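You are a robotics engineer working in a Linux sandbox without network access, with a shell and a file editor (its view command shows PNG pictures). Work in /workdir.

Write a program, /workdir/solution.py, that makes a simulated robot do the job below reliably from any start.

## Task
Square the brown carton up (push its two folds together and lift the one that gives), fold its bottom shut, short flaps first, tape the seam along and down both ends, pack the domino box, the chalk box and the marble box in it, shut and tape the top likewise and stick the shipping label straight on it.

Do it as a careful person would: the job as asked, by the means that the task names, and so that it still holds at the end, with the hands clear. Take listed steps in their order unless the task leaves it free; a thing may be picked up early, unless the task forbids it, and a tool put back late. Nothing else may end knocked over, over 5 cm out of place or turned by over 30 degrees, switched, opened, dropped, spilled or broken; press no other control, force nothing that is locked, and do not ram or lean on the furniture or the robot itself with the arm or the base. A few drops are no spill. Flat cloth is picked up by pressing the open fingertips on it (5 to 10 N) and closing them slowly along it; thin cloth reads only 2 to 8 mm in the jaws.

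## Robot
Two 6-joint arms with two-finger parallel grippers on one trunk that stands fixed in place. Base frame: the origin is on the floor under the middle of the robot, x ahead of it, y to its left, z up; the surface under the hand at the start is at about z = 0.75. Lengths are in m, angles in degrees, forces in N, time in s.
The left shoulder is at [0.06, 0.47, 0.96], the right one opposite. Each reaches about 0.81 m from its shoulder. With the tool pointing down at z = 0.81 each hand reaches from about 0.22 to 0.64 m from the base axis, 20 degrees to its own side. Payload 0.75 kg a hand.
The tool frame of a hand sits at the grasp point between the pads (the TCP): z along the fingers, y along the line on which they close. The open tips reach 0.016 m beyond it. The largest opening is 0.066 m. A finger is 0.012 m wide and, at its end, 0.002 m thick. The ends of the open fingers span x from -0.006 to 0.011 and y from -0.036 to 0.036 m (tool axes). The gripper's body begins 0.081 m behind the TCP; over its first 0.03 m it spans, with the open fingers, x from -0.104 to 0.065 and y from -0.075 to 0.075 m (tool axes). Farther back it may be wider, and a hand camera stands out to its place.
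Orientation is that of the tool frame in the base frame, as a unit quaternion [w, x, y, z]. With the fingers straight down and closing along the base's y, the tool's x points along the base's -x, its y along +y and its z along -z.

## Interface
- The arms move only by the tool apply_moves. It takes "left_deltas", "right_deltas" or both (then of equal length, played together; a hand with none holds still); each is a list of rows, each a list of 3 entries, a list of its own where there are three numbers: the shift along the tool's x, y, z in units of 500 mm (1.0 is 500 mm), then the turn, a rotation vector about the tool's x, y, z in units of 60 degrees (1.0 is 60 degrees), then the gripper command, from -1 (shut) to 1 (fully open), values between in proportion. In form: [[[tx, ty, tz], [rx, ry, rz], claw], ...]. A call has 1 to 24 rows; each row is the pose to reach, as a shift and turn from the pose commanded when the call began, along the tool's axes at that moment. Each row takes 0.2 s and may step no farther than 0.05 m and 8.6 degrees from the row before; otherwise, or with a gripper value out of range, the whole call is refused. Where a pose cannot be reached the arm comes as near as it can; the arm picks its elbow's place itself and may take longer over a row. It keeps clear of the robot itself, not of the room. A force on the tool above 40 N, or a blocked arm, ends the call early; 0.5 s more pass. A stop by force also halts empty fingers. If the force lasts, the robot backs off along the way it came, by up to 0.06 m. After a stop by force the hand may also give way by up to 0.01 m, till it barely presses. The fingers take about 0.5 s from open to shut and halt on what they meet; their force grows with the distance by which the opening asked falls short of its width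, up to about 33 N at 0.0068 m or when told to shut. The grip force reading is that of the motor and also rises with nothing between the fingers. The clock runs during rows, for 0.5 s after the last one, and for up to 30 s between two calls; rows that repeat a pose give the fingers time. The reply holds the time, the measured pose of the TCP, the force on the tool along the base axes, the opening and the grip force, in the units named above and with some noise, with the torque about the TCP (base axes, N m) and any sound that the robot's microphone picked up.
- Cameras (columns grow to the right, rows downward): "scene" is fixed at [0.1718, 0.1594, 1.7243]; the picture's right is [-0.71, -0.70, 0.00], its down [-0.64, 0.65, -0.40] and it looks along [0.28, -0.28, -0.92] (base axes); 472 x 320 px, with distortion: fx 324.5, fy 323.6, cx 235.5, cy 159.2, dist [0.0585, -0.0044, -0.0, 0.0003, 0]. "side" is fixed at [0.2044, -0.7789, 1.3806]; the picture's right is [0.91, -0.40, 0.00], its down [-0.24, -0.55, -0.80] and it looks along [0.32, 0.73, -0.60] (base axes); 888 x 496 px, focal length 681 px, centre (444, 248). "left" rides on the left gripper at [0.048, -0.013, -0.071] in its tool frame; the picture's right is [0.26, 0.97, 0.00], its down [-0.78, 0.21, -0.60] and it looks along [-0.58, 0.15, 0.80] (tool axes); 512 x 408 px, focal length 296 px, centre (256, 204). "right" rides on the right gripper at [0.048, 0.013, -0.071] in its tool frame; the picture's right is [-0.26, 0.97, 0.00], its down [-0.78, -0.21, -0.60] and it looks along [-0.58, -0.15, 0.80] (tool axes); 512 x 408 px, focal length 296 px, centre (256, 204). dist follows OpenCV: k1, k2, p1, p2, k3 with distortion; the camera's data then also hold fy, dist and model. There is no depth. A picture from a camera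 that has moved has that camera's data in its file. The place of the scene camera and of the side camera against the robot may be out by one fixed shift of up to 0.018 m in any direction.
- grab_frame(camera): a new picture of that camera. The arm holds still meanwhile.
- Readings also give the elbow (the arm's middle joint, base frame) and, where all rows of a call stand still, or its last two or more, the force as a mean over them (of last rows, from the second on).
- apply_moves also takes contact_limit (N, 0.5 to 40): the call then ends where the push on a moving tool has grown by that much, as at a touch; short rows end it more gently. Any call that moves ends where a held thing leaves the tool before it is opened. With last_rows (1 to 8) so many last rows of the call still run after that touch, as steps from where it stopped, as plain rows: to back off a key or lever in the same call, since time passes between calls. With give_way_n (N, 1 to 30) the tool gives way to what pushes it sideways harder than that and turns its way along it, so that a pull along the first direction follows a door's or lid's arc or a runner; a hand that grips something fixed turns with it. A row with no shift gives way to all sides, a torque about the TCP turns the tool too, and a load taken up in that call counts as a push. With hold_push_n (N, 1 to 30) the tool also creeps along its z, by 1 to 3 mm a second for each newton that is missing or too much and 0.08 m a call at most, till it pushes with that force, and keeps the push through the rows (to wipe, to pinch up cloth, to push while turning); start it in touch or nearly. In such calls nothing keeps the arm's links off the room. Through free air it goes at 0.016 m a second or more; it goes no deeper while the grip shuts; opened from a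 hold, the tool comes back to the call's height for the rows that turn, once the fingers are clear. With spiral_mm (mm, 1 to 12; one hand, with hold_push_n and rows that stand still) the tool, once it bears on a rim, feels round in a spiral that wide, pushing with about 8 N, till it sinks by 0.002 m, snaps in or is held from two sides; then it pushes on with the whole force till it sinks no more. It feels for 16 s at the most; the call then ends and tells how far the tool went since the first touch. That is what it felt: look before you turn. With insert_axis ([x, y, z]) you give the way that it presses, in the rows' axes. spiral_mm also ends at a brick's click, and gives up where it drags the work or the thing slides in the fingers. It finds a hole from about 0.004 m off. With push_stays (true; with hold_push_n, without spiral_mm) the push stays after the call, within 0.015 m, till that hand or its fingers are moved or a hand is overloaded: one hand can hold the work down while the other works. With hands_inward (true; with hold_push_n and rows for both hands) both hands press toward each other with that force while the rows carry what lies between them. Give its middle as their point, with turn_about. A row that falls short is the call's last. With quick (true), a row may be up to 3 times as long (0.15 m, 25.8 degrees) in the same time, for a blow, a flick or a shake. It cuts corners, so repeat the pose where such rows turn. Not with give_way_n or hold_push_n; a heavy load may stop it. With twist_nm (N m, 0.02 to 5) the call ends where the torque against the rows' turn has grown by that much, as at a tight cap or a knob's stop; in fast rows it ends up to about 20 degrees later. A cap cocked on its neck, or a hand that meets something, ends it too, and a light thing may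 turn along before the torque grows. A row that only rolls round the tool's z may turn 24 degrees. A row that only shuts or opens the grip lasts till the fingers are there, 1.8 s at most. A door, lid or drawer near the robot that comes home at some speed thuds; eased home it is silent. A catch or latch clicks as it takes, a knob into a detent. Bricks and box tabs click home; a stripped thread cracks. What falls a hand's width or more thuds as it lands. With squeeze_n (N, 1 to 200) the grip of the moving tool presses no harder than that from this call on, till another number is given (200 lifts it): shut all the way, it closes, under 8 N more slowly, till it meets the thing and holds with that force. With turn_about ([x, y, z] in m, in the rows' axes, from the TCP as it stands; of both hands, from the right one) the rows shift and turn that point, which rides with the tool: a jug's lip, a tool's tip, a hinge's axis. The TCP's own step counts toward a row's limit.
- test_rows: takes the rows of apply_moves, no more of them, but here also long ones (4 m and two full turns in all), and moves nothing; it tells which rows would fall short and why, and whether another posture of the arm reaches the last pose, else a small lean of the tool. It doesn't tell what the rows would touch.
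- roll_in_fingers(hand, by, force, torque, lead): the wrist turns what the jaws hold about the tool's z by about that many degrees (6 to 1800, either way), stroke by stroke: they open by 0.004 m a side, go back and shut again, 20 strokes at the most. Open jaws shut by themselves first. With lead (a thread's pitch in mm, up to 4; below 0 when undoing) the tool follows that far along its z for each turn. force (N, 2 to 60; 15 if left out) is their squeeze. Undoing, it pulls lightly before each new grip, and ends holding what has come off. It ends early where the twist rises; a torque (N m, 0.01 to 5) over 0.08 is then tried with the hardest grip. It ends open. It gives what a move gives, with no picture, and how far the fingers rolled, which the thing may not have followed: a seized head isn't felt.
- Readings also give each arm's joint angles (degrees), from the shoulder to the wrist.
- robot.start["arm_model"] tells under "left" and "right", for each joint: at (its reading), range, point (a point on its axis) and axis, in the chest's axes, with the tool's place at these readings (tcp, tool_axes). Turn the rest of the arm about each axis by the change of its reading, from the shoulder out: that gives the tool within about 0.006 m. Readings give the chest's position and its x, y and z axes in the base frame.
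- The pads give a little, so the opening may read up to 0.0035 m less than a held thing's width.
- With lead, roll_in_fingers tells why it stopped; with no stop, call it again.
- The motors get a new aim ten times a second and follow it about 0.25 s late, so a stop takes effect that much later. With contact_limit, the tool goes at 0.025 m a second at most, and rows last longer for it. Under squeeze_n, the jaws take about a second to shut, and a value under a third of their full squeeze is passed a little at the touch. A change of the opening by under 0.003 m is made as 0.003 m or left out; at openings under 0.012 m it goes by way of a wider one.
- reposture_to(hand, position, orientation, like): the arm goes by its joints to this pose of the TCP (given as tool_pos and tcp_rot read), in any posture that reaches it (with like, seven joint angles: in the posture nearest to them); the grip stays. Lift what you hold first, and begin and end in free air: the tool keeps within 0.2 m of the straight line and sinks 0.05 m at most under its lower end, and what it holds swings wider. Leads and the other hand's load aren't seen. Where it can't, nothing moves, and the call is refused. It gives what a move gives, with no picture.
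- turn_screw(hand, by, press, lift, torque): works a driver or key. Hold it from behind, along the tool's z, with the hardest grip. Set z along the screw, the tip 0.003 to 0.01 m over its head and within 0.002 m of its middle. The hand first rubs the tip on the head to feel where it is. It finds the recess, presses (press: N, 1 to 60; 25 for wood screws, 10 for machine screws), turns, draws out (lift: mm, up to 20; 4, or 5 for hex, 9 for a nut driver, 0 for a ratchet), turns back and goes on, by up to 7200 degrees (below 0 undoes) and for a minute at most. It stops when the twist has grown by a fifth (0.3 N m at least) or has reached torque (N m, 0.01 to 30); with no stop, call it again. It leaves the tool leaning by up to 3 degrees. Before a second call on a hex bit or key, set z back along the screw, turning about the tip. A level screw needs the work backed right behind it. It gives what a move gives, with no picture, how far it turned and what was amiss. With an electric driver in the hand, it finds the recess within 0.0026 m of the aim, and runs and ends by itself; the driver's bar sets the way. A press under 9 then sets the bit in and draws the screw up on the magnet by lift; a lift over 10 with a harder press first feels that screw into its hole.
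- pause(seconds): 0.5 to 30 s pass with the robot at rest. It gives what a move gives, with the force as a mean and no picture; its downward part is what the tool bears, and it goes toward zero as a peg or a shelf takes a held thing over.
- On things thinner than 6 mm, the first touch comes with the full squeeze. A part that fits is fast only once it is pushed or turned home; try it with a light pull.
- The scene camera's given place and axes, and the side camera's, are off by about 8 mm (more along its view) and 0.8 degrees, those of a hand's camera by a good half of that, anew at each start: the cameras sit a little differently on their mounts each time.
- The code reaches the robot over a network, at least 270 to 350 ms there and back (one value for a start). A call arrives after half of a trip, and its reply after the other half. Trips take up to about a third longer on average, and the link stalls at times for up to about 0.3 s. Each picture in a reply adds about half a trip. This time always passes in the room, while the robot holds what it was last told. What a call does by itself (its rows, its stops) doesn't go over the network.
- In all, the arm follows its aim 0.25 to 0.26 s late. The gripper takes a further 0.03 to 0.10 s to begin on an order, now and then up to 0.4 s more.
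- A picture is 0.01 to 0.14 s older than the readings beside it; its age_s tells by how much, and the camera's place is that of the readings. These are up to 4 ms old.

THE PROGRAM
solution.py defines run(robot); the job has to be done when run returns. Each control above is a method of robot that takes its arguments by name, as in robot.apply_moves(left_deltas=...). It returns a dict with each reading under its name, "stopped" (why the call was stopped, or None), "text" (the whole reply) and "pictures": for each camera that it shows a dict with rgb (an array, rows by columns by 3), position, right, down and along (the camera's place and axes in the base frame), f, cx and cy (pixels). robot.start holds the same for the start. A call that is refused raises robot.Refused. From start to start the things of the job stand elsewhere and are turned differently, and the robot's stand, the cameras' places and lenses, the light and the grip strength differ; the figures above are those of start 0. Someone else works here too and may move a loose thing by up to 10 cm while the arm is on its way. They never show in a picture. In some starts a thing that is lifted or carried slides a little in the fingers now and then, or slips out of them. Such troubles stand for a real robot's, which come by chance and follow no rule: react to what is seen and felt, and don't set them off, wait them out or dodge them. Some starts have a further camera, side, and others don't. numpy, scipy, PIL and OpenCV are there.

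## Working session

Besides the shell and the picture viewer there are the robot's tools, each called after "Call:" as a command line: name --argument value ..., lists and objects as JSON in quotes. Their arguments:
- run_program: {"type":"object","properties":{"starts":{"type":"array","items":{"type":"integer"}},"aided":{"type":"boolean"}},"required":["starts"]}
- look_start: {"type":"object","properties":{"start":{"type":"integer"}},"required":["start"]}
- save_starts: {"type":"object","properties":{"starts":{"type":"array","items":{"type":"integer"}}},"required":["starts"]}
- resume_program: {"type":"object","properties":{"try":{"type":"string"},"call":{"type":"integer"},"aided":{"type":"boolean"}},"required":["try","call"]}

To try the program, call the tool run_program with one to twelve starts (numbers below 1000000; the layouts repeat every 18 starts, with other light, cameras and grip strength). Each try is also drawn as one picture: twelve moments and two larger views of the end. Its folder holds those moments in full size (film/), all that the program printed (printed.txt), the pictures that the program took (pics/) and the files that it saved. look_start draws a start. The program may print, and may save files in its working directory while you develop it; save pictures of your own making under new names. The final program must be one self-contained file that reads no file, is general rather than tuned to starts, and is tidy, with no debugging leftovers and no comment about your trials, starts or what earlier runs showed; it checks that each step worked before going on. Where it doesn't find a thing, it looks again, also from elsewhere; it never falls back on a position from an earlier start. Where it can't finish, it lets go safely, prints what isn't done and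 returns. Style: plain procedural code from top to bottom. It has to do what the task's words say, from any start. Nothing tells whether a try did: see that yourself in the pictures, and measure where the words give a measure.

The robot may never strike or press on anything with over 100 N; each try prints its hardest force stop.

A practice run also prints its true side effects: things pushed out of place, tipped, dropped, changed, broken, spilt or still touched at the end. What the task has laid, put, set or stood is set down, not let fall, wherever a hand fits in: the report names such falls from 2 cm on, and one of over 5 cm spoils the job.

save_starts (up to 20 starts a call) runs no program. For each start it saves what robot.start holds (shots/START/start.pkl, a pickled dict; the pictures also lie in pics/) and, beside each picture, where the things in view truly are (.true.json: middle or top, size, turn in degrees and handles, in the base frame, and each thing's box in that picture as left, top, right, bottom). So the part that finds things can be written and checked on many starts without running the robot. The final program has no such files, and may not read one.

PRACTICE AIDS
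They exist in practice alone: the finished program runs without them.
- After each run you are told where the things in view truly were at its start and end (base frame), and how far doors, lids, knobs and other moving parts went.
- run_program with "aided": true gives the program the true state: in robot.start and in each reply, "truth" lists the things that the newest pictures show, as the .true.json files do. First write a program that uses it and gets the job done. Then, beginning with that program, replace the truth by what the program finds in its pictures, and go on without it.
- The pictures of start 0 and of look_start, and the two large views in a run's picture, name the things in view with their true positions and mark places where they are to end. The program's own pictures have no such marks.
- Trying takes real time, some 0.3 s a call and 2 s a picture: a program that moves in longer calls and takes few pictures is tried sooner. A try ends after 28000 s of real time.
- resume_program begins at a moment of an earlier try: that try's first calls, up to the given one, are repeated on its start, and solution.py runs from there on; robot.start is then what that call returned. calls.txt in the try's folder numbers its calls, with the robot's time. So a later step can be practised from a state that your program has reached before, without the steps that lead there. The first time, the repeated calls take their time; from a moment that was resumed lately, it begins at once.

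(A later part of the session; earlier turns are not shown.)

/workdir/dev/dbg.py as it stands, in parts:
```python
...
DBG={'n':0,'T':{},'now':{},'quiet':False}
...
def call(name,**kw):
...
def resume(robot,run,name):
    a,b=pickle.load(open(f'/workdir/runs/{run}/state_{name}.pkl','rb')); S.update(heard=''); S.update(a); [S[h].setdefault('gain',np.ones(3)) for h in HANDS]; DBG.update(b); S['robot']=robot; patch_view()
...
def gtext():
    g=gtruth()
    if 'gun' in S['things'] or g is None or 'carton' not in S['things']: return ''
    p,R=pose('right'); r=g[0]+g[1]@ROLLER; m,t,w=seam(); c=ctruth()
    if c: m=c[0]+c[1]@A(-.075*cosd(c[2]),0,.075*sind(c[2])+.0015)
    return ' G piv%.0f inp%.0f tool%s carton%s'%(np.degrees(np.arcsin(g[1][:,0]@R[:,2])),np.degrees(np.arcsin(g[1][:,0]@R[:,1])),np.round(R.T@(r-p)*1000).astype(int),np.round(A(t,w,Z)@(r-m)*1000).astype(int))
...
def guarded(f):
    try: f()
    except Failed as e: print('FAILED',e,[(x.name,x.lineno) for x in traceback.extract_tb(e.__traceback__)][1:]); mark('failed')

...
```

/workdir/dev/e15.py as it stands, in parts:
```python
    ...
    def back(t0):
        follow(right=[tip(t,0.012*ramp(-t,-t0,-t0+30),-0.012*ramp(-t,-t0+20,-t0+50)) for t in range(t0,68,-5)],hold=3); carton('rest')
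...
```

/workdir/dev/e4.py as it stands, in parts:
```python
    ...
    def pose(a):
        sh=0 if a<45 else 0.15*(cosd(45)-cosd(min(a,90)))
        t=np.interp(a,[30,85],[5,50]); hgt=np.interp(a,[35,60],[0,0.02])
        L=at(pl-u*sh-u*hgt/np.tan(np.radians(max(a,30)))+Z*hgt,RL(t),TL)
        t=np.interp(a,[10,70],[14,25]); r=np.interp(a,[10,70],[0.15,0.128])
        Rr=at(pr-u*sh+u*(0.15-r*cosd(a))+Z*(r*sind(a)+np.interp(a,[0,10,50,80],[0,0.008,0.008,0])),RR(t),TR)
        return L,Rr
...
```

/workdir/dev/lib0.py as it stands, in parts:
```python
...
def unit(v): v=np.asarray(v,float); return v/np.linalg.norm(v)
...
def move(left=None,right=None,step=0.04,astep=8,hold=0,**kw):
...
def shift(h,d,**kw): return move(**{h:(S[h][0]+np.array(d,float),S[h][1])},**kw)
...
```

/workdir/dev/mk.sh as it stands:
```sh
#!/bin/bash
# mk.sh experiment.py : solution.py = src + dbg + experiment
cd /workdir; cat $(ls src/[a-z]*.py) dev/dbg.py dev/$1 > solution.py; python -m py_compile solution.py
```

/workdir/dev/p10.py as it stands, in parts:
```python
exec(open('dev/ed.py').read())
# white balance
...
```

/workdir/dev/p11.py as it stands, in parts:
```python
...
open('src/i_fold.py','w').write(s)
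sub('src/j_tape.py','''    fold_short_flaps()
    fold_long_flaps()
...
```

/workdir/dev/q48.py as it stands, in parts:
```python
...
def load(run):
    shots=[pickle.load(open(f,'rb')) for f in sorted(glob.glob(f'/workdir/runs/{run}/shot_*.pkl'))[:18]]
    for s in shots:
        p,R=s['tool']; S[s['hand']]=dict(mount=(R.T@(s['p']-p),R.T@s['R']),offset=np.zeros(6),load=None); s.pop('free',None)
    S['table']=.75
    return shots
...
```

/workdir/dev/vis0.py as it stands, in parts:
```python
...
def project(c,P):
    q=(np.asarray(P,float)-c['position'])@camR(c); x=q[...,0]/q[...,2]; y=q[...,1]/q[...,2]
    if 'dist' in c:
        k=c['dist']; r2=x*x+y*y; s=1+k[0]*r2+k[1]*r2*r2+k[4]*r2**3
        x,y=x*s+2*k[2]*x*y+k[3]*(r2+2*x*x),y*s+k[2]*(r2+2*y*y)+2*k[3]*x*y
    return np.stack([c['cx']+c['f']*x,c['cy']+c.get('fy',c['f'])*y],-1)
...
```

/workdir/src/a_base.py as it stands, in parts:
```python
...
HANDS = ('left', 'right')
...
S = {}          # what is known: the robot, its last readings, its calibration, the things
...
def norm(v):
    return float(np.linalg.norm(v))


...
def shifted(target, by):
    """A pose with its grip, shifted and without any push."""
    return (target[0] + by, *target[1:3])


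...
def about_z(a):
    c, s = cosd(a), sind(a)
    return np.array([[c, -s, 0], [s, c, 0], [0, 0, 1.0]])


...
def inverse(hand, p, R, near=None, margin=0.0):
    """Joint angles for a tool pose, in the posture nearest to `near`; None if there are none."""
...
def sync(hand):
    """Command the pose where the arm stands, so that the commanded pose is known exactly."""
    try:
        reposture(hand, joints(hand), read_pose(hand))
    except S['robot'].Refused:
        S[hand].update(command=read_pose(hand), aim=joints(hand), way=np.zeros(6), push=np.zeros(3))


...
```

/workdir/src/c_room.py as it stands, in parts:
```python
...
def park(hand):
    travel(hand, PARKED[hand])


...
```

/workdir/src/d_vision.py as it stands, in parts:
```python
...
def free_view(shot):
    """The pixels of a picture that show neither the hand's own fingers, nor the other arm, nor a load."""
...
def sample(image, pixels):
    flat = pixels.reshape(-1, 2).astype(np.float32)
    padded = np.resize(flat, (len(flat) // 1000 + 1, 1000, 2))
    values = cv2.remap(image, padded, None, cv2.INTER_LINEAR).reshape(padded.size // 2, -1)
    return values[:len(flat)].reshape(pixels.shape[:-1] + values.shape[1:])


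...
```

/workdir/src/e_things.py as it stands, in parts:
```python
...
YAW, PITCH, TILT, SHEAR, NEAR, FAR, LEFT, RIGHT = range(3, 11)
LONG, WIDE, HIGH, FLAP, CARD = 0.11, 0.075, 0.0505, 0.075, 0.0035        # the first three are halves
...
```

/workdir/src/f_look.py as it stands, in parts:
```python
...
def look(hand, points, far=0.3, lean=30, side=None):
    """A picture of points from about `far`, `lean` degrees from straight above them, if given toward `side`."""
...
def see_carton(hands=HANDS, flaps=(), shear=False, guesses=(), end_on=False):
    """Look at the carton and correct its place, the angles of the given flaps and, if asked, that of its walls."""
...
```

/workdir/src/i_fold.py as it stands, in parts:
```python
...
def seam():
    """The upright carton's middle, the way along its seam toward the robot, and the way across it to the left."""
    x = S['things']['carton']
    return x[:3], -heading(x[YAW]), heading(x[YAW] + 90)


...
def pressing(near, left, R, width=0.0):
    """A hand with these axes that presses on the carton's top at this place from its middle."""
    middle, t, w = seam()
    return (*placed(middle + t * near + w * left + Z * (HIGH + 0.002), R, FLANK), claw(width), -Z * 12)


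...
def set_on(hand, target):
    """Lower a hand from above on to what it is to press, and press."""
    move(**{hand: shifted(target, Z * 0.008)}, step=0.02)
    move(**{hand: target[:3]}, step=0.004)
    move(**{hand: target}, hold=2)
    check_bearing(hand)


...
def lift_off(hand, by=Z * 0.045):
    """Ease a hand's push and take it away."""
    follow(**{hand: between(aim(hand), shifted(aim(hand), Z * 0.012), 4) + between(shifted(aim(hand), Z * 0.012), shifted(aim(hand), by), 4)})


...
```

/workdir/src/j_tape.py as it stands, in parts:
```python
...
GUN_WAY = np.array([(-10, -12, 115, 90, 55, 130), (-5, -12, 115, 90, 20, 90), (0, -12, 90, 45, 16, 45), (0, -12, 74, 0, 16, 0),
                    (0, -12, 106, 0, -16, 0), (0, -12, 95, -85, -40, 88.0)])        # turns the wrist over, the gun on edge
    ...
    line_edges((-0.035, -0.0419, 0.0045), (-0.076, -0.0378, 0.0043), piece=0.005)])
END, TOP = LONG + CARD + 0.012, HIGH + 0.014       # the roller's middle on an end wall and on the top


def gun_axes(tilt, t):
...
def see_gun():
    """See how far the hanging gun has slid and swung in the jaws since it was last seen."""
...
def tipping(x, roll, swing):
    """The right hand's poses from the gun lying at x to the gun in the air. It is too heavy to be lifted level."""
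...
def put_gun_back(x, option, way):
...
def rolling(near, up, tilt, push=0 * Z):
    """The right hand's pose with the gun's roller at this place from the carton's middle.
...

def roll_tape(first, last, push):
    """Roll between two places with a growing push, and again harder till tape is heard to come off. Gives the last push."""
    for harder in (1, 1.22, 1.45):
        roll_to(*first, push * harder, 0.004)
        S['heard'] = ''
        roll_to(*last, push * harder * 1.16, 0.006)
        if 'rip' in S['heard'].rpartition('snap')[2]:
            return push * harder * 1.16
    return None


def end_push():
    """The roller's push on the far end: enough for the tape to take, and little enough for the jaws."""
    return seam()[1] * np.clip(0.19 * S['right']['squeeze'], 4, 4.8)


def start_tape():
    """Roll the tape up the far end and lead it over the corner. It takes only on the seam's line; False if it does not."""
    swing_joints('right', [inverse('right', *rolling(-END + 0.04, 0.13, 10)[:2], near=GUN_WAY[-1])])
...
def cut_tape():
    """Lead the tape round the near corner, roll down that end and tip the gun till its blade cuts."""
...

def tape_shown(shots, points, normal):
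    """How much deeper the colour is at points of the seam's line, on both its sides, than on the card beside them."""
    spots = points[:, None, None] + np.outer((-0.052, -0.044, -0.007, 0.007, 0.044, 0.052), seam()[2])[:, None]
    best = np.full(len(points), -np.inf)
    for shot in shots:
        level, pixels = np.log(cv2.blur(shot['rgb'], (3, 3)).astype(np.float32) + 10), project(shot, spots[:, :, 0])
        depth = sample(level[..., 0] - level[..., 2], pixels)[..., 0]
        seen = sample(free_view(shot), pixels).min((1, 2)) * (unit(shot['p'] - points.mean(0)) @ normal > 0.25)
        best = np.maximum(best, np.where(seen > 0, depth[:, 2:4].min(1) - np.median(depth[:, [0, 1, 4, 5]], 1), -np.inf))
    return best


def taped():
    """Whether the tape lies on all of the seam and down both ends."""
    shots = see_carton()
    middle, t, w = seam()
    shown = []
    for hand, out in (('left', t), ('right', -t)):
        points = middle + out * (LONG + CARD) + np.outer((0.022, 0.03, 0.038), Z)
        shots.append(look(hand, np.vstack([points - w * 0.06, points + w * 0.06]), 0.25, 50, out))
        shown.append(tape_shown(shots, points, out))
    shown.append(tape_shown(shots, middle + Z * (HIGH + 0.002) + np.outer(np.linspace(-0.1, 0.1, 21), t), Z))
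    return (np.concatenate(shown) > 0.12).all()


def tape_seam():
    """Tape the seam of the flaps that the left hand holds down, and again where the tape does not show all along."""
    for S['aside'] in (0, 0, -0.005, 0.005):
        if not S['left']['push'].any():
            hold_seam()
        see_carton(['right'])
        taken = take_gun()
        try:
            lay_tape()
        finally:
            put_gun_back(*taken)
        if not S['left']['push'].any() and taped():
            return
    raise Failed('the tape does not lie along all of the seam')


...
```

```bash
cd /workdir; cp -r src dev/src_122; python - <<'E'
exec(open('dev/ed.py').read())
s=open('src/j_tape.py').read()
a=s.index('def roll_tape'); b=s.index('def end_push')
s=s[:a]+'''def roll_tape(first, last, push):
    """Roll between two places with a growing push, which is given back. Tape that takes is heard to come off the roll;
    till enough of it does, roll again, harder and to either side, since the carton may have swayed."""
    aside, rips = S['aside'], max(1, norm(np.subtract(last, first)[:2]) // TAPE_PER_RIP)
    for harder, S['aside'] in ((1, aside), (1.2, aside + 0.01), (1.2, aside - 0.01), (1.45, aside)):
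        if harder > 1:
            shift('right', unit(push) * -0.008)
            move(right=shifted(rolling(*first), unit(push) * -0.008), step=0.012)
        roll_to(*first, push * harder, 0.004)
        S['heard'] = ''
        roll_to(*last, push * harder * 1.16, 0.006)
        rips -= S['heard'].rpartition('snap')[2].count('rip')
        if rips <= 0:
            return push * harder * 1.16
    return None


'''+s[b:]
s=s.replace("""on an end wall and on the top
""","""on an end wall and on the top
TAPE_PER_RIP = 0.03
""")
a=s.index('def tape_shown'); b=s.index('def tape_seam')
s=s[:a]+'''def tape_shown(shots, points, normal):
    """How much the colour at points of the seam's line, on both its sides, is deeper or, with a shine, paler than the card's."""
    spots = points[:, None, None] + np.outer((-0.052, -0.044, -0.007, 0.007, 0.044, 0.052), seam()[2])[:, None]
    best = np.zeros(len(points))
    for shot in shots:
        level, pixels = np.log(cv2.blur(shot['rgb'], (3, 3)).astype(np.float32) + 10), project(shot, spots[:, :, 0])
        depth = sample(level[..., 0] - level[..., 2], pixels)[..., 0]
        tape, card = depth[:, 2:4], depth[:, [0, 1, 4, 5]]
        seen = sample(free_view(shot), pixels).min((1, 2)) * (unit(shot['p'] - points.mean(0)) @ normal > 0.25)
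        best = np.maximum(best, (seen > 0) * np.maximum(tape.min(1) - np.median(card, 1), card.min(1) - tape.max(1)))
    return best


def taped():
    """Whether the tape lies on all of the seam and down both ends."""
    shots = see_carton()
    middle, t, w = seam()
    for hand, out in (('left', t), ('right', -t)):
        points = middle + out * (LONG + CARD) + np.outer((0.022, 0.03, 0.038), Z)
        for lean, swing in ((50, 0), (38, 35), (60, -35)):
            shots.append(look(hand, np.vstack([points - w * 0.06, points + w * 0.06]), 0.25, lean, about_z(swing) @ out))
            if tape_shown(shots, points, out).min() > 0.12:
                break
        else:
            return False
    return tape_shown(shots, middle + Z * (HIGH + 0.002) + np.outer(np.linspace(-0.1, 0.1, 21), t), Z).min() > 0.12


'''+s[b:]
s=s.replace("for S['aside'] in (0, 0, -0.005, 0.005):","for S['aside'] in (0, 0, 0.005, -0.005):")
open('src/j_tape.py','w').write(s)
E
cat dev/full.py > dev/e84.py; cat >> dev/e84.py <<'E'
def part():
    x=S['things']['carton']; x[:2]=(.388,-.142); x[YAW]=-23.6; S['aside']=0
    call('pause',seconds=0.5)
    for h in HANDS: sync(h)
    S['left']['grip']=-1.0
    see_gun(); print(gtext(), S['right']['point'])
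    set_on('left', pressing(0,.06,pose('left')[1]))
    print(roll_tape((-0.025, TOP, -18), (END - 0.028, TOP, -35), -Z * 7.5), S['aside'])
    cut_tape(); print(S['aside'])
    lift_off('left', Z * 0.1 + seam()[2] * 0.1); park('left')
    g=pickle.load(open('/workdir/runs/123_start279/state_survey1.pkl','rb'))[0]['things']['gun']
    op=(0,30); S['right']['weight']
    put_gun_back(g,op,[inverse('right',*tipping(g,*op)[-1][:2],near=GUN_WAY[0]),*GUN_WAY])
    print(taped())
_rt=roll_to
def roll_to(*a):
    _rt(*a); print(round(a[0],3),S['heard'],gtext())
def run(robot):
    resume(robot,'123_start279','take_gun1'); DBG['quiet']=True
    guarded(part)
E
bash dev/mk.sh e84.py; sed -n '/^def look/,/^def /p' src/f_look.py; sed -n '/^def coloured/,/^def /p;/^def edge_places/,/^def /p' src/d_vision.py; sed -n 1,25p dev/dbg.py | grep -n "shot_" | cut -c1-250
```

```text
def look(hand, points, far=0.3, lean=30, side=None):
    """A picture of points from about `far`, `lean` degrees from straight above them, if given toward `side`."""
    other, boxes, middle = body(OTHER[hand], joints(OTHER[hand])), room(), points.mean(0)
    mount_p, mount_R = S[hand]['mount']
    options = []
    for slant in range(0, 81, 16):
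        for azimuth in range(0, 360 if slant else 1, 30):
            way = heading(azimuth) * sind(slant) + Z * cosd(slant)
            sight = np.linspace(middle + way * 0.1, middle + way * far, 8)
            price = ((slant - lean) / 30) ** 2 + (0 if side is None else 2 * (1 - heading(azimuth) @ side))
            price += 3 * (apart((sight, np.zeros(8)), other) < 0.05) + 3 * (clearance((sight, 0), boxes) < 0.01)
            for roll, scale in product(range(0, 360, 30), (1, 0.8)):
                view = dict(S[hand]['view'], p=middle + way * far * scale, R=axes_zy(-way, heading(roll)) @ turn(X * -9))
                target = (*placed(view['p'], view['R'] @ mount_R.T, mount_p), 1.0)
                q = inverse(hand, *target[:2], near=S[hand]['aim'], margin=8)
                if q is not None and apart(body(hand, q, 1.0), other) > 0.05:
                    missed = 1 - sample(view['free'], project(view, points)).mean()
                    options.append((price + 6 * missed + 2 * (1 - scale) + 0.1 * effort(q, S[hand]['aim']), target))
    _, way = choose(hand, options, lambda target: [target], boxes, 0.04)
    travel(hand, way[0], 1.0)
    return still_picture(hand)


def points_of(name):
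def edge_places(shots, name, guess, yaws, reach, keep, bare=0.0):
    """The likeliest places of a thing within `reach` of a guess and with so much bare table round, going by its edges."""
    line = np.arange(-reach, reach + 0.001, 0.008)
    grid = np.stack(np.meshgrid(line, line, [0], indexing='ij'), -1).reshape(-1, 3)
    grid = grid[bare_round(guess[:3] + grid) >= bare] if bare else grid
    steps, found = [slopes(shot, 3.5, name == 'carton') for shot in shots], []
    for yaw in yaws:
        shape, score = model_of(name)(np.r_[guess[:3], yaw, guess[4:]]), np.zeros(len(grid))
        for shot, step in zip(shots, steps):
            seen = in_sight(shot, shape)
            pieces = shape[0][seen][::1 + seen.sum() // 90]
            if len(pieces):
                ends = project(shot, grid[:, None, None] + pieces).astype(np.float32)
                score += edge_strength(shot, step, ends, 1, 0.25)[0].sum(1) * seen.sum() / len(pieces)
        found += [(score[k], *(guess[:2] + grid[k, :2]), yaw) for k in np.argsort(-score)[:12]]
    return [np.r_[x, y, guess[2], yaw, guess[4:]] for x, y, yaw in distinct(found, keep, 14)]


def coloured(shot, hue):
def coloured(shot, hue):
    """How well each pixel agrees with a hue in degrees, or with white for None."""
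    tone, depth, light = np.moveaxis(cv2.cvtColor(shot['rgb'].astype(np.float32) / 255, cv2.COLOR_RGB2HSV), 2, 0)
    if hue is None:
        return ramp(depth, 0.22, 0.12) * ramp(light - max(0.55, 0.75 * np.percentile(light, 85)), 0, 0.15)
    width = 20 if abs(wrap(hue - 20)) < 30 else 32
    return ramp(np.abs(wrap(tone - hue)), width, width / 2) * ramp(depth, 0.12, 0.22) * ramp(light, 0.1, 0.2)


CELL = 0.004
CELLS = np.stack(np.meshgrid(np.arange(0.1, 0.9, CELL), np.arange(-0.85, 0.65, CELL), indexing='ij'), -1)


def bare_round(points):
23:    s=_picture(hand); s['n']=DBG['n']; pickle.dump(dict(s,truth=DBG.get('now'),things=dict(S['things'])),open('shot_%03d.pkl'%DBG['n'],'wb')); return s
```

Call:
resume_program --try "122_start279" --call 207 --aided true

```text
start 279: the program ran to its end; ended at 576 s after 51 calls; force stops 0; side effects: none; picture: runs/126_start279/film.png
truly, at the start (base frame, m): brown carton middle [0.416, -0.11, 0.752], turned -106.0 degrees; domino box middle [0.249, 0.155, 0.773], turned -93.0 degrees; brown carton inside top [0.373, -0.097, 0.829], turned -106.0 degrees; chalk box middle [0.339, 0.13, 0.77], turned -86.0 degrees; marble box middle [0.344, 0.24, 0.778], turned -82.0 degrees; shipping label middle [0.464, 0.155, 0.831], turned -90.0 degrees; black packing board middle [0.364, 0.19, 0.753], turned -90.0 degrees; brown carton left bottom flap middle [0.344, -0.053, 0.758], turned to 0.0 degrees (shut 90.0, open 0.0); label feeder middle [0.49, 0.155, 0.793], turned -90.0 degrees; brown carton front bottom flap middle [0.33, -0.086, 0.752], turned to 0.1 degrees (shut 90.0, open 0.0); brown carton left wall middle [0.425, -0.076, 0.759], turned to 2.0 degrees (shut 90.0, open 0.0); brown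 carton back bottom flap middle [0.29, -0.23, 0.761], turned to 0.0 degrees (shut 90.0, open 0.0); brown carton back wall middle [0.375, -0.254, 0.761], turned to 178.0 degrees (shut 90.0, open 0.0); brown carton left top flap middle [0.507, -0.099, 0.759], turned to 0.0 degrees (shut 90.0, open 0.0); brown carton front top flap middle [0.501, -0.134, 0.752], turned to 0.0 degrees (shut 90.0, open 0.0); brown carton right bottom flap middle [0.284, -0.265, 0.755], turned to 0.0 degrees (shut 90.0, open 0.0)
truly, at the end (base frame, m): brown carton middle [0.353, -0.214, 0.876], turned -24.0 degrees; domino box middle [0.249, 0.155, 0.773], turned -93.0 degrees; brown carton inside top [0.384, -0.143, 0.921], turned -24.0 degrees; chalk box middle [0.339, 0.13, 0.77], turned -86.0 degrees; marble box middle [0.344, 0.24, 0.778], turned -82.0 degrees; shipping label middle [0.464, 0.155, 0.831], turned -90.0 degrees; brown carton right bottom flap middle [0.455, -0.173, 0.923], turned to 90.0 degrees (shut 90.0, open 0.0); brown carton left bottom flap middle [0.319, -0.117, 0.923], turned to 90.0 degrees (shut 90.0, open 0.0); brown carton right wall middle [0.489, -0.189, 0.876], turned to 87.5 degrees (shut 90.0, open 0.0); brown carton left wall middle [0.284, -0.1, 0.876], turned to 87.5 degrees (shut 90.0, open 0.0); brown carton front bottom flap middle [0.368, -0.179, 0.927], turned to 90.2 degrees (shut 90.0, open 0.0); carton leaflet middle [0.688, -0.209, 0.883], turned -92.0 degrees; brown carton back bottom flap middle [0.405, -0.111, 0.926], turned to 90.3 degrees (shut 90.0, open 0.0); brown carton right top flap middle [0.489, -0.19, 0.791], turned to 0.5 degrees (shut 90.0, open 0.0); brown carton left top flap middle [0.284, -0.1, 0.791], turned to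 -0.2 degrees (shut 90.0, open 0.0); brown carton back wall middle [0.42, -0.076, 0.876], turned to 92.5 degrees (shut 90.0, open 0.0)
truly, parts that move: brown carton left bottom flap turns from 90 (shut) to 0 (open) degrees: 0 at the start, 0 to 90 on the way, 90 at the end; brown carton front bottom flap turns from 90 (shut) to 0 (open) degrees: 0.1 at the start, 0.1 to 90.3 on the way, 90.2 at the end; brown carton left wall turns from 90 (shut) to 0 (open) degrees: 2 at the start, 2 to 87.5 on the way, 87.5 at the end; brown carton back bottom flap turns from 90 (shut) to 0 (open) degrees: 0 at the start, 0 to 90.3 on the way, 90.3 at the end; brown carton back wall turns from 90 (shut) to 0 (open) degrees: 178 at the start, 92.5 to 178 on the way, 92.5 at the end; brown carton left top flap turns from 90 (shut) to 0 (open) degrees: 0 at the start, -0.2 to 0 on the way, -0.2 at the end; brown carton front top flap turns from 90 (shut) to 0 (open) degrees: 0 at the start, -0.5 to 0 on the way, -0.5 at the end; brown carton right bottom flap turns from 90 (shut) to 0 (open) degrees: 0 at the start, 0 to 90 on the way, 90 at the end
 G piv-3 inp-1 tool[187  34 -13] carton[-31  -2  64] [ 0.1883  0.0345 -0.015 ]
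-0.025   G piv-3 inp-1 tool[187  34 -13] carton[-26 -12  65]
0.098 heard: snap  G piv-4 inp-2 tool[187  31 -16] carton[ 96 -15  65]
-0.025 heard: snapheard: rip  G piv-4 inp-1 tool[186  33 -16] carton[-25  -6  65]
0.098 heard: rip, rip, ripheard: rip  G piv-5 inp-2 tool[187  29 -18] carton[97 -7 64]
[ -0.    -0.   -10.44] 0.01
0.126 heard: rip, rip, ripheard: rip  G piv-5 inp-1 tool[187  33 -18] carton[130 -10  40]
0.126 heard: rip, rip, ripheard: ripheard: rip  G piv-6 inp2 tool[183  44 -23] carton[126  -9  36]
0.126 heard: rip  G piv-7 inp6 tool[181  55 -25] carton[127 -10   1]
0.01
True
```

```bash
cd /workdir; wc -l src/*.py; cat src/f_look.py
```

```text
   370 src/a_base.py
   182 src/b_calib.py
   197 src/c_room.py
   210 src/d_vision.py
   103 src/e_things.py
   159 src/f_look.py
   234 src/g_square.py
   139 src/h_turn.py
   194 src/i_fold.py
   297 src/j_tape.py
   217 src/k_pack.py
   115 src/l_label.py
    22 src/y_job.py
    29 src/z_run.py
  2468 total


# ---------------------------------------------------------------- looking

def look(hand, points, far=0.3, lean=30, side=None):
    """A picture of points from about `far`, `lean` degrees from straight above them, if given toward `side`."""
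    other, boxes, middle = body(OTHER[hand], joints(OTHER[hand])), room(), points.mean(0)
    mount_p, mount_R = S[hand]['mount']
    options = []
    for slant in range(0, 81, 16):
        for azimuth in range(0, 360 if slant else 1, 30):
            way = heading(azimuth) * sind(slant) + Z * cosd(slant)
            sight = np.linspace(middle + way * 0.1, middle + way * far, 8)
            price = ((slant - lean) / 30) ** 2 + (0 if side is None else 2 * (1 - heading(azimuth) @ side))
            price += 3 * (apart((sight, np.zeros(8)), other) < 0.05) + 3 * (clearance((sight, 0), boxes) < 0.01)
            for roll, scale in product(range(0, 360, 30), (1, 0.8)):
                view = dict(S[hand]['view'], p=middle + way * far * scale, R=axes_zy(-way, heading(roll)) @ turn(X * -9))
                target = (*placed(view['p'], view['R'] @ mount_R.T, mount_p), 1.0)
                q = inverse(hand, *target[:2], near=S[hand]['aim'], margin=8)
                if q is not None and apart(body(hand, q, 1.0), other) > 0.05:
                    missed = 1 - sample(view['free'], project(view, points)).mean()
                    options.append((price + 6 * missed + 2 * (1 - scale) + 0.1 * effort(q, S[hand]['aim']), target))
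    _, way = choose(hand, options, lambda target: [target], boxes, 0.04)
    travel(hand, way[0], 1.0)
    return still_picture(hand)


def points_of(name):
    return shape_at(name)[0][:, 0]


def still_picture(hand):
    """A picture once the arm has come to rest."""
    call('pause', seconds=0.5)
    return picture(hand)


def nearer_hand(points):
    return 'left' if points[:, 1].mean() > -0.05 else 'right'


def find(name, shots=()):
    """Look for a box, the label or the gun: where it was last seen, wherever pictures hint at it, and all over the table."""
    def closer(x):
        points = model_of(name)(x)[0][:, 0]
        views = [look(nearer_hand(points), points, 0.33, 10), look(nearer_hand(points), points, 0.28, 25)]
        shots.extend(views)
        return locate(name, views)

    side, shots, tried = 1 - 2 * (name == 'gun'), list(shots), []
    if name in S['things']:
        shots.append(look(nearer_hand(points_of(name)), points_of(name), 0.33, 10))
    for sign, (x, y) in product((side, -side), ((0.45, 0.35), (0.42, 0.08), (0.6, 0.12), (0.3, 0.3), (0.45, 0.6), (0.6, 0.35))):
        hint, strength, _ = likeliest(name, shots)
        if strength > 1.2 and all(norm(hint[:2] - other[:2]) > 0.02 for other in tried):
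            tried.append(hint)
            if closer(hint):
                return
        points = np.array([[x, sign * y, S['table'] + 0.04]])
        shots.append(look(nearer_hand(points), points, 0.33, 10))
    raise Failed(f'the {name} was not found')


def find_large(name, shots, guess, yaws, steps, bare=0.0):
    """Find the flat carton or the stand by their edges, with more pictures if need be."""
    model = model_of(name)
    for hand in (*HANDS, None):
        places = edge_places(best_shots(shots, model(guess), 5), name, guess, yaws, 0.18, 5, bare)
        x, strength, total = best_fit(name, shots, places, steps)
        if strength > 0.8 and total > 150:
            S['things'][name] = x
            return
        if hand:
            shots = shots + [look(hand, model(guess)[0][::4, 0], 0.4)]
    raise Failed(f'the {name} was not found')


def survey():
    """Calibrate the arms and find all things of the job, and the bare part of the table."""
    shots = calibrate()
    S['table'] += float(np.median([S['things'][name][2] - BOARD - S['table'] for name in TOPS if locate(name, shots)] or [0]))
    find_large('stand', shots, np.array([0.7, -0.15, S['table'], 0]), (-8, 0, 8), [0.001, 0.001, 0, 0.4])
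    bare = (colour_map(shots, WOOD, S['table']) > 0.4) & (CELLS[..., 0] > S['things']['stand'][0] - TABLE_BEFORE_STAND)
    S['bare'] = cv2.distanceTransform(cv2.morphologyEx(bare.astype(np.uint8), cv2.MORPH_CLOSE, np.ones((3, 3))), cv2.DIST_L2, 3) * CELL
    find_large('carton', shots, np.r_[0.42, -0.18, S['table'] + 0.006, 90, 0, 90, 2, np.zeros(8)], range(48, 136, 6),
               [0.001, 0.001, 0, 0.3] + [0] * 11, 0.085)
    for name in TOPS:
        if name not in S['things']:
            find(name, shots)


def flap_angle(shots, x, k, angles):
    """The angle at which one flap of the carton agrees best with the pictures; in doubt the expected one."""
    steps, scores = [slopes(shot, 1.6, True) for shot in shots], []
    for angle in angles:
        blocks = moved((np.zeros(3), carton_blocks(np.r_[x[:k], angle, x[k + 1:]])), x[:3], carton_axes(x))[1]
        shape = block_edges(blocks[k - NEAR + 4]), blocks
        found = [edge_strength(shot, step, project(shot, shape[0][in_sight(shot, shape)])) for shot, step in zip(shots, steps)]
        scores.append(sum((strength - 0.6 * seen).sum() for strength, seen in found))
    return angles[int(np.argmax(scores - 14 * ramp(np.abs(angles - x[k]), 3, 24)))]


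def see_carton(hands=HANDS, flaps=(), shear=False, guesses=(), end_on=False):
    """Look at the carton and correct its place, the angles of the given flaps and, if asked, that of its walls."""
    model, x = model_of('carton'), S['things']['carton']
    points, hands = points_of('carton')[::6], [hand for hand in hands if idle(hand)]
    steps = np.r_[0.001, 0.001, 0.0004, 0.4, 0, 0, 0.6 * shear, [1.0 * (k in flaps) for k in range(NEAR, NEAR + 8)]]
    shots = [look(hand, points, 0.4, 32, unit([-0.3, -SIDE[hand], 0])) for hand in hands]
    if end_on or x[TILT] > 45:
        shots.append(look(hands[-1], points, 0.36, 60, -X))
    for side, reach in ((-X, 0.12), (None, 0.2), (None, 0.2), (-X, 0.2)):
        places = [x, *guesses] + [place for guess in (x, *guesses) for place in edge_places(
            shots, 'carton', guess, guess[YAW] + np.arange(-150 * reach, 151 * reach, 6), reach, 3 if guess is x else 1)]
        found = best_fit('carton', shots, places, steps)[0]
        for k in flaps:
            found[k] = flap_angle(shots, found, k, np.arange(-72, 91 if x[k] > 45 else 70, 3))
        found, strength, total = refine(shots, model, found, steps, others_than('carton'), (1.6, 1.2, 0.9))
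        if strength > 0.9 and total > 100:
            S['things']['carton'] = found
            return shots
        shots.append(look(hands[len(shots) % len(hands)], points, 0.42, 10 * len(shots), side))
    raise Failed('the carton was not seen where it should be')


def still_there(name, hands):
    """Check from where the hands are that a thing has not moved, and correct its place. If it has, find it anew."""
    x, shots = S['things'][name], [still_picture(hand) for hand in hands]
    steps = np.r_[0.001, 0.001, 0, 0.4, np.zeros(len(x) - 4)]
    found, strength, _ = best_fit(name, shots, [x], steps)
    rival = best_fit(name, shots, edge_places(shots, name, x, x[YAW] + np.arange(-12, 13, 6), 0.1, 3), steps)[1]
    near = norm(found[:2] - x[:2]) < 0.008 and abs(found[YAW] - x[YAW]) < 5
    if near and strength > max(0.5 if name == 'carton' else 1.6, 0.85 * rival):
        S['things'][name] = found
        return True
    if name == 'carton':
        see_carton()
    else:
        find(name)
    return False


def approach(hand, options, poses_of):
    """Take a hand to the first pose of the option that suits its arm best; the earlier ones are preferred."""
    option, way = choose(hand, [(0.15 * k, option) for k, option in enumerate(options)], poses_of, room('carton'))
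    travel(hand, way[0], poses_of(option)[0][2])
    return option


def reach_for(name, hand, options, poses_of):
    """Take a hand to the first pose of the best (cost, option) pair that `options` gives, with the thing in its place."""
    doubt = True
    for tries in range(4):
        before = S['things'][name]
        option, way = choose(hand, options(), poses_of, room(name))
        make_room(hand, way)
        travel(hand, way[0], poses_of(option)[0][2])
        if not doubt or tries == 3 or still_there(name, HANDS if name == 'carton' else [hand]):
            return option
        doubt = norm(S['things'][name][:2] - before[:2]) > 0.006
```

```bash
cd /workdir; cat src/k_pack.py; cat src/y_job.py src/z_run.py
```

```text
# ---------------------------------------------------------------- packing

STOWED = {          # how far toward the carton's near end each box goes, on to which height, and how the hand may lean
    'domino box': (0.032, 0.007, (0, 8)), 'chalk box': (0.035, 0.041, (0, 8)), 'marble box': (-0.0735, 0.007, (22, 27, 32))}
OVER_FEEDER = np.array([0, 0, LABEL[2] + 0.04, 0])


def pack_spot():
    """The carton's place for packing: far to the right, which leaves table that both hands reach."""
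    x = upright(True)
    side = x[:3] + np.outer((-0.06, 0, 0.06), X) - Y * (WIDE + 0.01)
    x[1] -= max([far for far in np.arange(0, 0.101, 0.01) if bare_round(side - Y * far).min() > 0.012] or [0])
    x[YAW] = 0
    return x


def flare_flaps():
    """Bend both long flaps outward at once, so that a hand gets down between them."""
    def flaring(hand, angle, option):
        k = LEFT if hand == 'left' else RIGHT
        return on_edge(k, angle, 0.055, *option, (outward(k) * 2 - Z * 4) * ramp(angle, 5, -22))

    chosen = {hand: approach(hand, list(product((20, 35, 5), (48, 56, 64))), lambda option: [
        shifted(flaring(hand, 8, option), Z * 0.045), flaring(hand, 0, option), flaring(hand, -62, option)]) for hand in HANDS}

    def poses_at(angle, up=0.0):
        return {hand: shifted(flaring(hand, angle, chosen[hand]), Z * up) if up else flaring(hand, angle, chosen[hand]) for hand in HANDS}

    move(**poses_at(8, 0.005), step=0.012)
    sweep(poses_at, 5, -62, 4, hold=1)
    sweep(lambda angle: poses_at(angle, 0.002), -62, -25, 6)
    move(**poses_at(-25, 0.05))
    note_flaps(left=-28, right=-28)
    see_carton(flaps=(LEFT, RIGHT))


def grasps(name, leans):
    """Ways to hold a box by its sides: the tool's pose in the box's axes, which may be turned to look alike."""
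    return [(*placed(Z * (ITEMS[name][2] - 0.014), axes_zx(X * sind(lean) - Z * cosd(lean), X * sense), (0.002, 0, TIP)), more)
            for lean, sense, more in product(leans, (-1, 1), range(0, 360, TOPS[name][4]))]


def holding(place, grasp, grip=-1.0, up=0.0):
    """A hand's pose on a box at this place."""
    return place[:3] + about_z(place[YAW]) @ grasp[0] + Z * up, about_z(place[YAW]) @ grasp[1], grip


def box_poses(name, x, grasp, way):
    """A hand's poses from over a box at x down to it, and with it through the places of a way."""
    x, grip = x + [0, 0, 0, grasp[2]], claw(ITEMS[name][1])
    lifted = shifted(holding(x, grasp, grip, way[0][2] - x[2]), -X * 0.05 * ramp(x[0], 0.3, 0.35))
    over = holding(way[0], grasp, grip)
    return [holding(x, grasp, 1.0, 0.07), holding(x, grasp, 1.0), lifted, *between(lifted, over, 3)] + [
        holding(place, grasp, grip) for place in way[1:]]


def stowing(name):
    """The places of a box on its way down into the carton."""
    (near, floor, _), (middle, t, _) = STOWED[name], seam()
    return [np.r_[(middle + t * near * part)[:2], middle[2] - HIGH - 0.002 + up, yaw_of(-t)]
            for part, up in ((0.6, 0.195), (0.6, 0.08), (1, 0.07), (1, floor - 0.001))]


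def stowing_cost(name, x):
    """What speaks against the right hand packing a box that lies at x."""
    boxes, ways = room(name), [box_poses(name, x, grasp, stowing(name)) for grasp in grasps(name, STOWED[name][2][:2])]
    rated = sorted(((rate('right', poses[:4], boxes)[0], poses) for poses in ways), key=lambda pair: pair[0])
    return next((cost for cost, poses in rated if cost < np.inf and rate('right', poses, boxes)[0] < np.inf), np.inf)


def on_table(x):
    """True if a box at x keeps well away from the table's near edge."""
    return x[0] > S['things']['stand'][0] - TABLE_BEFORE_STAND + 0.035


def shoves(name):
    """Rated ways to get a box to where it can be gripped: its shift, and where the fingertips go, behind it or on its top."""
    x, size, boxes, behind, on_top = S['things'][name], ITEMS[name], room(name, 'table'), [], []
    for angle, far in product(range(0, 360, 30), (0.03, 0.06, 0.09, 0.12)):
        out = heading(x[YAW] + angle)
        way = np.linspace(x, x + np.r_[out * far, 0], 5)
        edges = [model_of(name)(place)[0][:, 0] for place in way]
        free, bare = [clearance((points, 0), boxes) for points in edges], [bare_round(points).min() > 0 for points in edges]
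        if on_table(way[-1]) and min(free) > min(free[0], 0.008) - 0.002:
            lifts = [box_poses(name, way[-1], grasp, [way[-1] + OVER_FEEDER])[:3] for grasp in grasps(name, (0, 14))]
            cost = min(stowing_cost(name, way[-1]), *(0.5 + rate('left', poses, boxes)[0] for poses in lifts),
                       5 + 40 * norm(way[-1, :2] - S['things']['carton'][:2] - [-0.06, 0.22]))
            cost += 3 * ramp(free[-1], 0.11, 0) + 15 * far + 2 * (min(bare) < max(bare)) + 4 * (bare[0] > bare[-1])
            cost += 2.5 * sum(out @ tried > 0.7 for tried in S['shoved in vain'])
            by = out * (far + 0.008)
            on_top += [(cost + 3 + 50 * off, by, out * off + Z * size[2]) for off in (-0.012, 0.004)]
            if angle % 90 == 0:
                behind.append((cost, by, Z * min(size[2] - 0.012, 0.022) - out * (size[angle // 90 % 2] / 2 + 0.016)))
    return [(cost + lean / 40, (by, touch, azimuth, lean, turned))
            for kind in (behind, on_top) for cost, by, touch in sorted(kind, key=lambda entry: entry[0])[:12]
            for azimuth, lean, turned in product(range(0, 360, 15), (12, 28, 44, 58), range(0, 360, 90))
            if kind is on_top or heading(azimuth) @ unit(by) * sind(lean) < 0.1]


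def shove_clear(name):
    """Push or drag a box out from where no hand can grip it, with the shut fingertips."""
    def poses_of(option):
        by, touch, azimuth, lean, turned = option
        down = -heading(azimuth) * sind(lean) - Z * cosd(lean)
        p, R = placed(S['things'][name][:3] + touch, axes_zy(down, heading(azimuth + turned)), (0.0025, 0, TIP))
        return [(p - down * 0.06, R, -1.0), (p, R, -1.0), (p + by, R, -1.0)]

    found = shoves(name)
    hand = min(HANDS, key=lambda hand: best_of(hand, found, poses_of, room(name))[0])
    option = reach_for(name, hand, lambda: shoves(name), poses_of)
    (_, on, away), before, sunk = poses_of(option), S['things'][name], ITEMS[name][2] - option[1][2]
    first = shifted(on, on[1][:, 2] / on[1][2, 2] * max(0.004, sunk - 0.008))
    push = (unit(option[0]) * 5.5 - Z * 8) * (sunk == 0)
    if (move(**{hand: first}, step=0.012, hold=1) and pose(hand)[0][2] < first[0][2] + 0.005
            and move(**{hand: (*on, push * Z)}, step=0.008, hold=2)):
        move(**{hand: (*away, push)}, step=0.005, hold=2)
        S['things'][name] = before + np.r_[(pose(hand)[0] - on[0])[:2], 0, 0]
    shift(hand, pose(hand)[1][:, 2] * -0.06 - unit(option[0]) * 0.005 * (sunk > 0))
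    find(name)
    if norm(S['things'][name][:2] - before[:2]) < 0.01:
        S['shoved in vain'].append(unit(option[0]))


def pick_box(hand, name, leans, ways):
    """Grip a box and take it to the beginning of the best of some (cost, way) pairs. Gives grasp and way if it is held."""
    def poses_of(option):
        return box_poses(name, S['things'][name], *option)

    options = [(cost + lean / 200, (grasp, way)) for (cost, way), lean in product(ways, leans) for grasp in grasps(name, [lean])]
    before = S['things'][name]
    try:
        option = reach_for(name, hand, lambda: options, poses_of)
    except Failed:
        return shove_clear(name) if S['things'][name] is before else None
    above, at, lifted, *_ = poses_of(option)
    move(**{hand: shifted(at, Z * 0.03)})
    move(**{hand: at}, step=0.01, hold=1)
    blocked = pose(hand)[0][2] > at[0][2] + 0.006
    if not blocked:
        set_grip(hand, -1, hold=6, squeeze_n=12)
    if not -0.005 < gap(hand) - ITEMS[name][1] < 0.004:
        set_grip(hand, 1.0)
        move(**{hand: above})
        return shove_clear(name) if blocked and still_there(name, [hand]) else None
    over, poses = holding(option[1][0], option[0]), [aim(hand)]
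    for corner in (shifted(at, Z * 0.05), lifted, over):
        poses += between(poses[-1], (*corner[:2], -1.0), rows_needed(poses[-1], corner, 0.022))
    if carry(hand, poses[1:]):
        S['things'][name] = option[1][0]
        S[hand]['load'] = (points_of(name) - over[0]) @ over[1]
        return option
    find(name)
    return None


def set_box(hand, name, grasp, way):
    """Lower a held box along a way, let go of it and come back."""
    move(**{hand: holding(way[0], grasp)}, step=0.02)
    for place in way[1:]:
        move(**{hand: holding(place, grasp)}, step=0.008 + 0.1 * (place[2] - way[-1][2]), hold=1)
    set_grip(hand, claw(ITEMS[name][1] + 0.011), hold=3)
    empty(hand)
    S['things'][name] = way[-1]
    for place in way[-2::-1]:
        move(**{hand: holding(place, grasp, claw(ITEMS[name][1] + 0.011))}, step=0.02)


def hand_over(name):
    """Set a box down with the left hand where the right one can take it: on bare table, or else flat on the board."""
    boxes, ways = room(name, 'table'), []
    grid = product(np.arange(0.24, 0.49, 0.015), np.arange(-0.12, 0.09, 0.01), [S['table'] - 0.001], range(-90, 90, 15))
    for place in np.random.default_rng(0).permutation(list(grid)):
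        points = model_of(name)(place)[0][:, 0]
        bare, on_board = bare_round(points).min(), bare_round(0.6 * points + 0.4 * place[:3]).max() == 0 and on_table(place)
        if len(ways) < 50 and (bare > 0 or on_board) and clearance((points, 0), boxes) > 0.025:
            place[2] += BOARD * on_board
            cost = stowing_cost(name, place)
            ways += [(cost + 0.8 * ramp(bare, 0.012, 0), [place + OVER_FEEDER, place])] if cost < 2 else []
    option = pick_box('left', name, (0, 14, 28), ways)
    if option:
        set_box('left', name, *option)


def stow(name):
    """Set a box into the carton with the right hand, and see where it has come to lie."""
    option = pick_box('right', name, STOWED[name][2], [(0, stowing(name))])
    if option:
        before = S['things']['carton']
        see_carton(['left'])
        if norm(S['things']['carton'][:2] - before[:2]) < 0.008:
            S['things']['carton'] = before
        set_box('right', name, option[0], stowing(name))
        still_there('carton', ['right'])
        still_there(name, ['right'])


def in_carton(name):
    middle, t, w = seam()
    off = S['things'][name][:3] - middle
    return abs(off @ t) < LONG and abs(off @ w) < WIDE and off[2] < 0


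def pack():
    for name in ITEMS:
        S['shoved in vain'] = []
        for _ in range(9):
            if in_carton(name):
                break
            if stowing_cost(name, S['things'][name]) < 3:
                stow(name)
            else:
                hand_over(name)
        check(in_carton(name), f'the {name} is not in the carton')
    for name in ITEMS:
        del S['things'][name]


# ---------------------------------------------------------------- the job

def close_bottom():
    stand_on_flaps()
    close_end()


def fill():
    turn_over(pack_spot())
    flare_flaps()
    pack()


def close_top():
    stand_carton(upright(True), 0)
    close_end()


STEPS = (('finding the things', survey), ('squaring the carton up', square_up), ('shutting and taping the bottom', close_bottom),
         ('packing the boxes', fill), ('shutting and taping the top', close_top), ('sticking the label on', stick_label))


def let_go(hand):
    """Set down what a hand still holds, and take the hand clear."""
    if S[hand]['load'] is not None:
        p, R = pose(hand)
        shift(hand, Z * (S['table'] - (p + S[hand]['load'] @ R.T)[:, 2].min()), step=0.01, contact_limit=8)
        set_grip(hand, claw(gap(hand) + 0.012), hold=3)
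        empty(hand)
    if pose(hand)[0][2] < S['table'] + 0.23:
        lift_off(hand, Z * 0.06)
    park(hand)


def run(robot):
    begin(robot)
    for k, (_, step) in enumerate(STEPS):
        try:
            step()
        except Exception as trouble:
            print(f'Not done: {"; ".join(name for name, _ in STEPS[k:])}. Reason: {trouble}.')
            break
    else:
        print('The carton is packed, taped and labelled.')
    for hand in HANDS:
        try:
            let_go(hand)
        except Exception as trouble:
            print(f'The {hand} hand stays where it is: {trouble}.')
```

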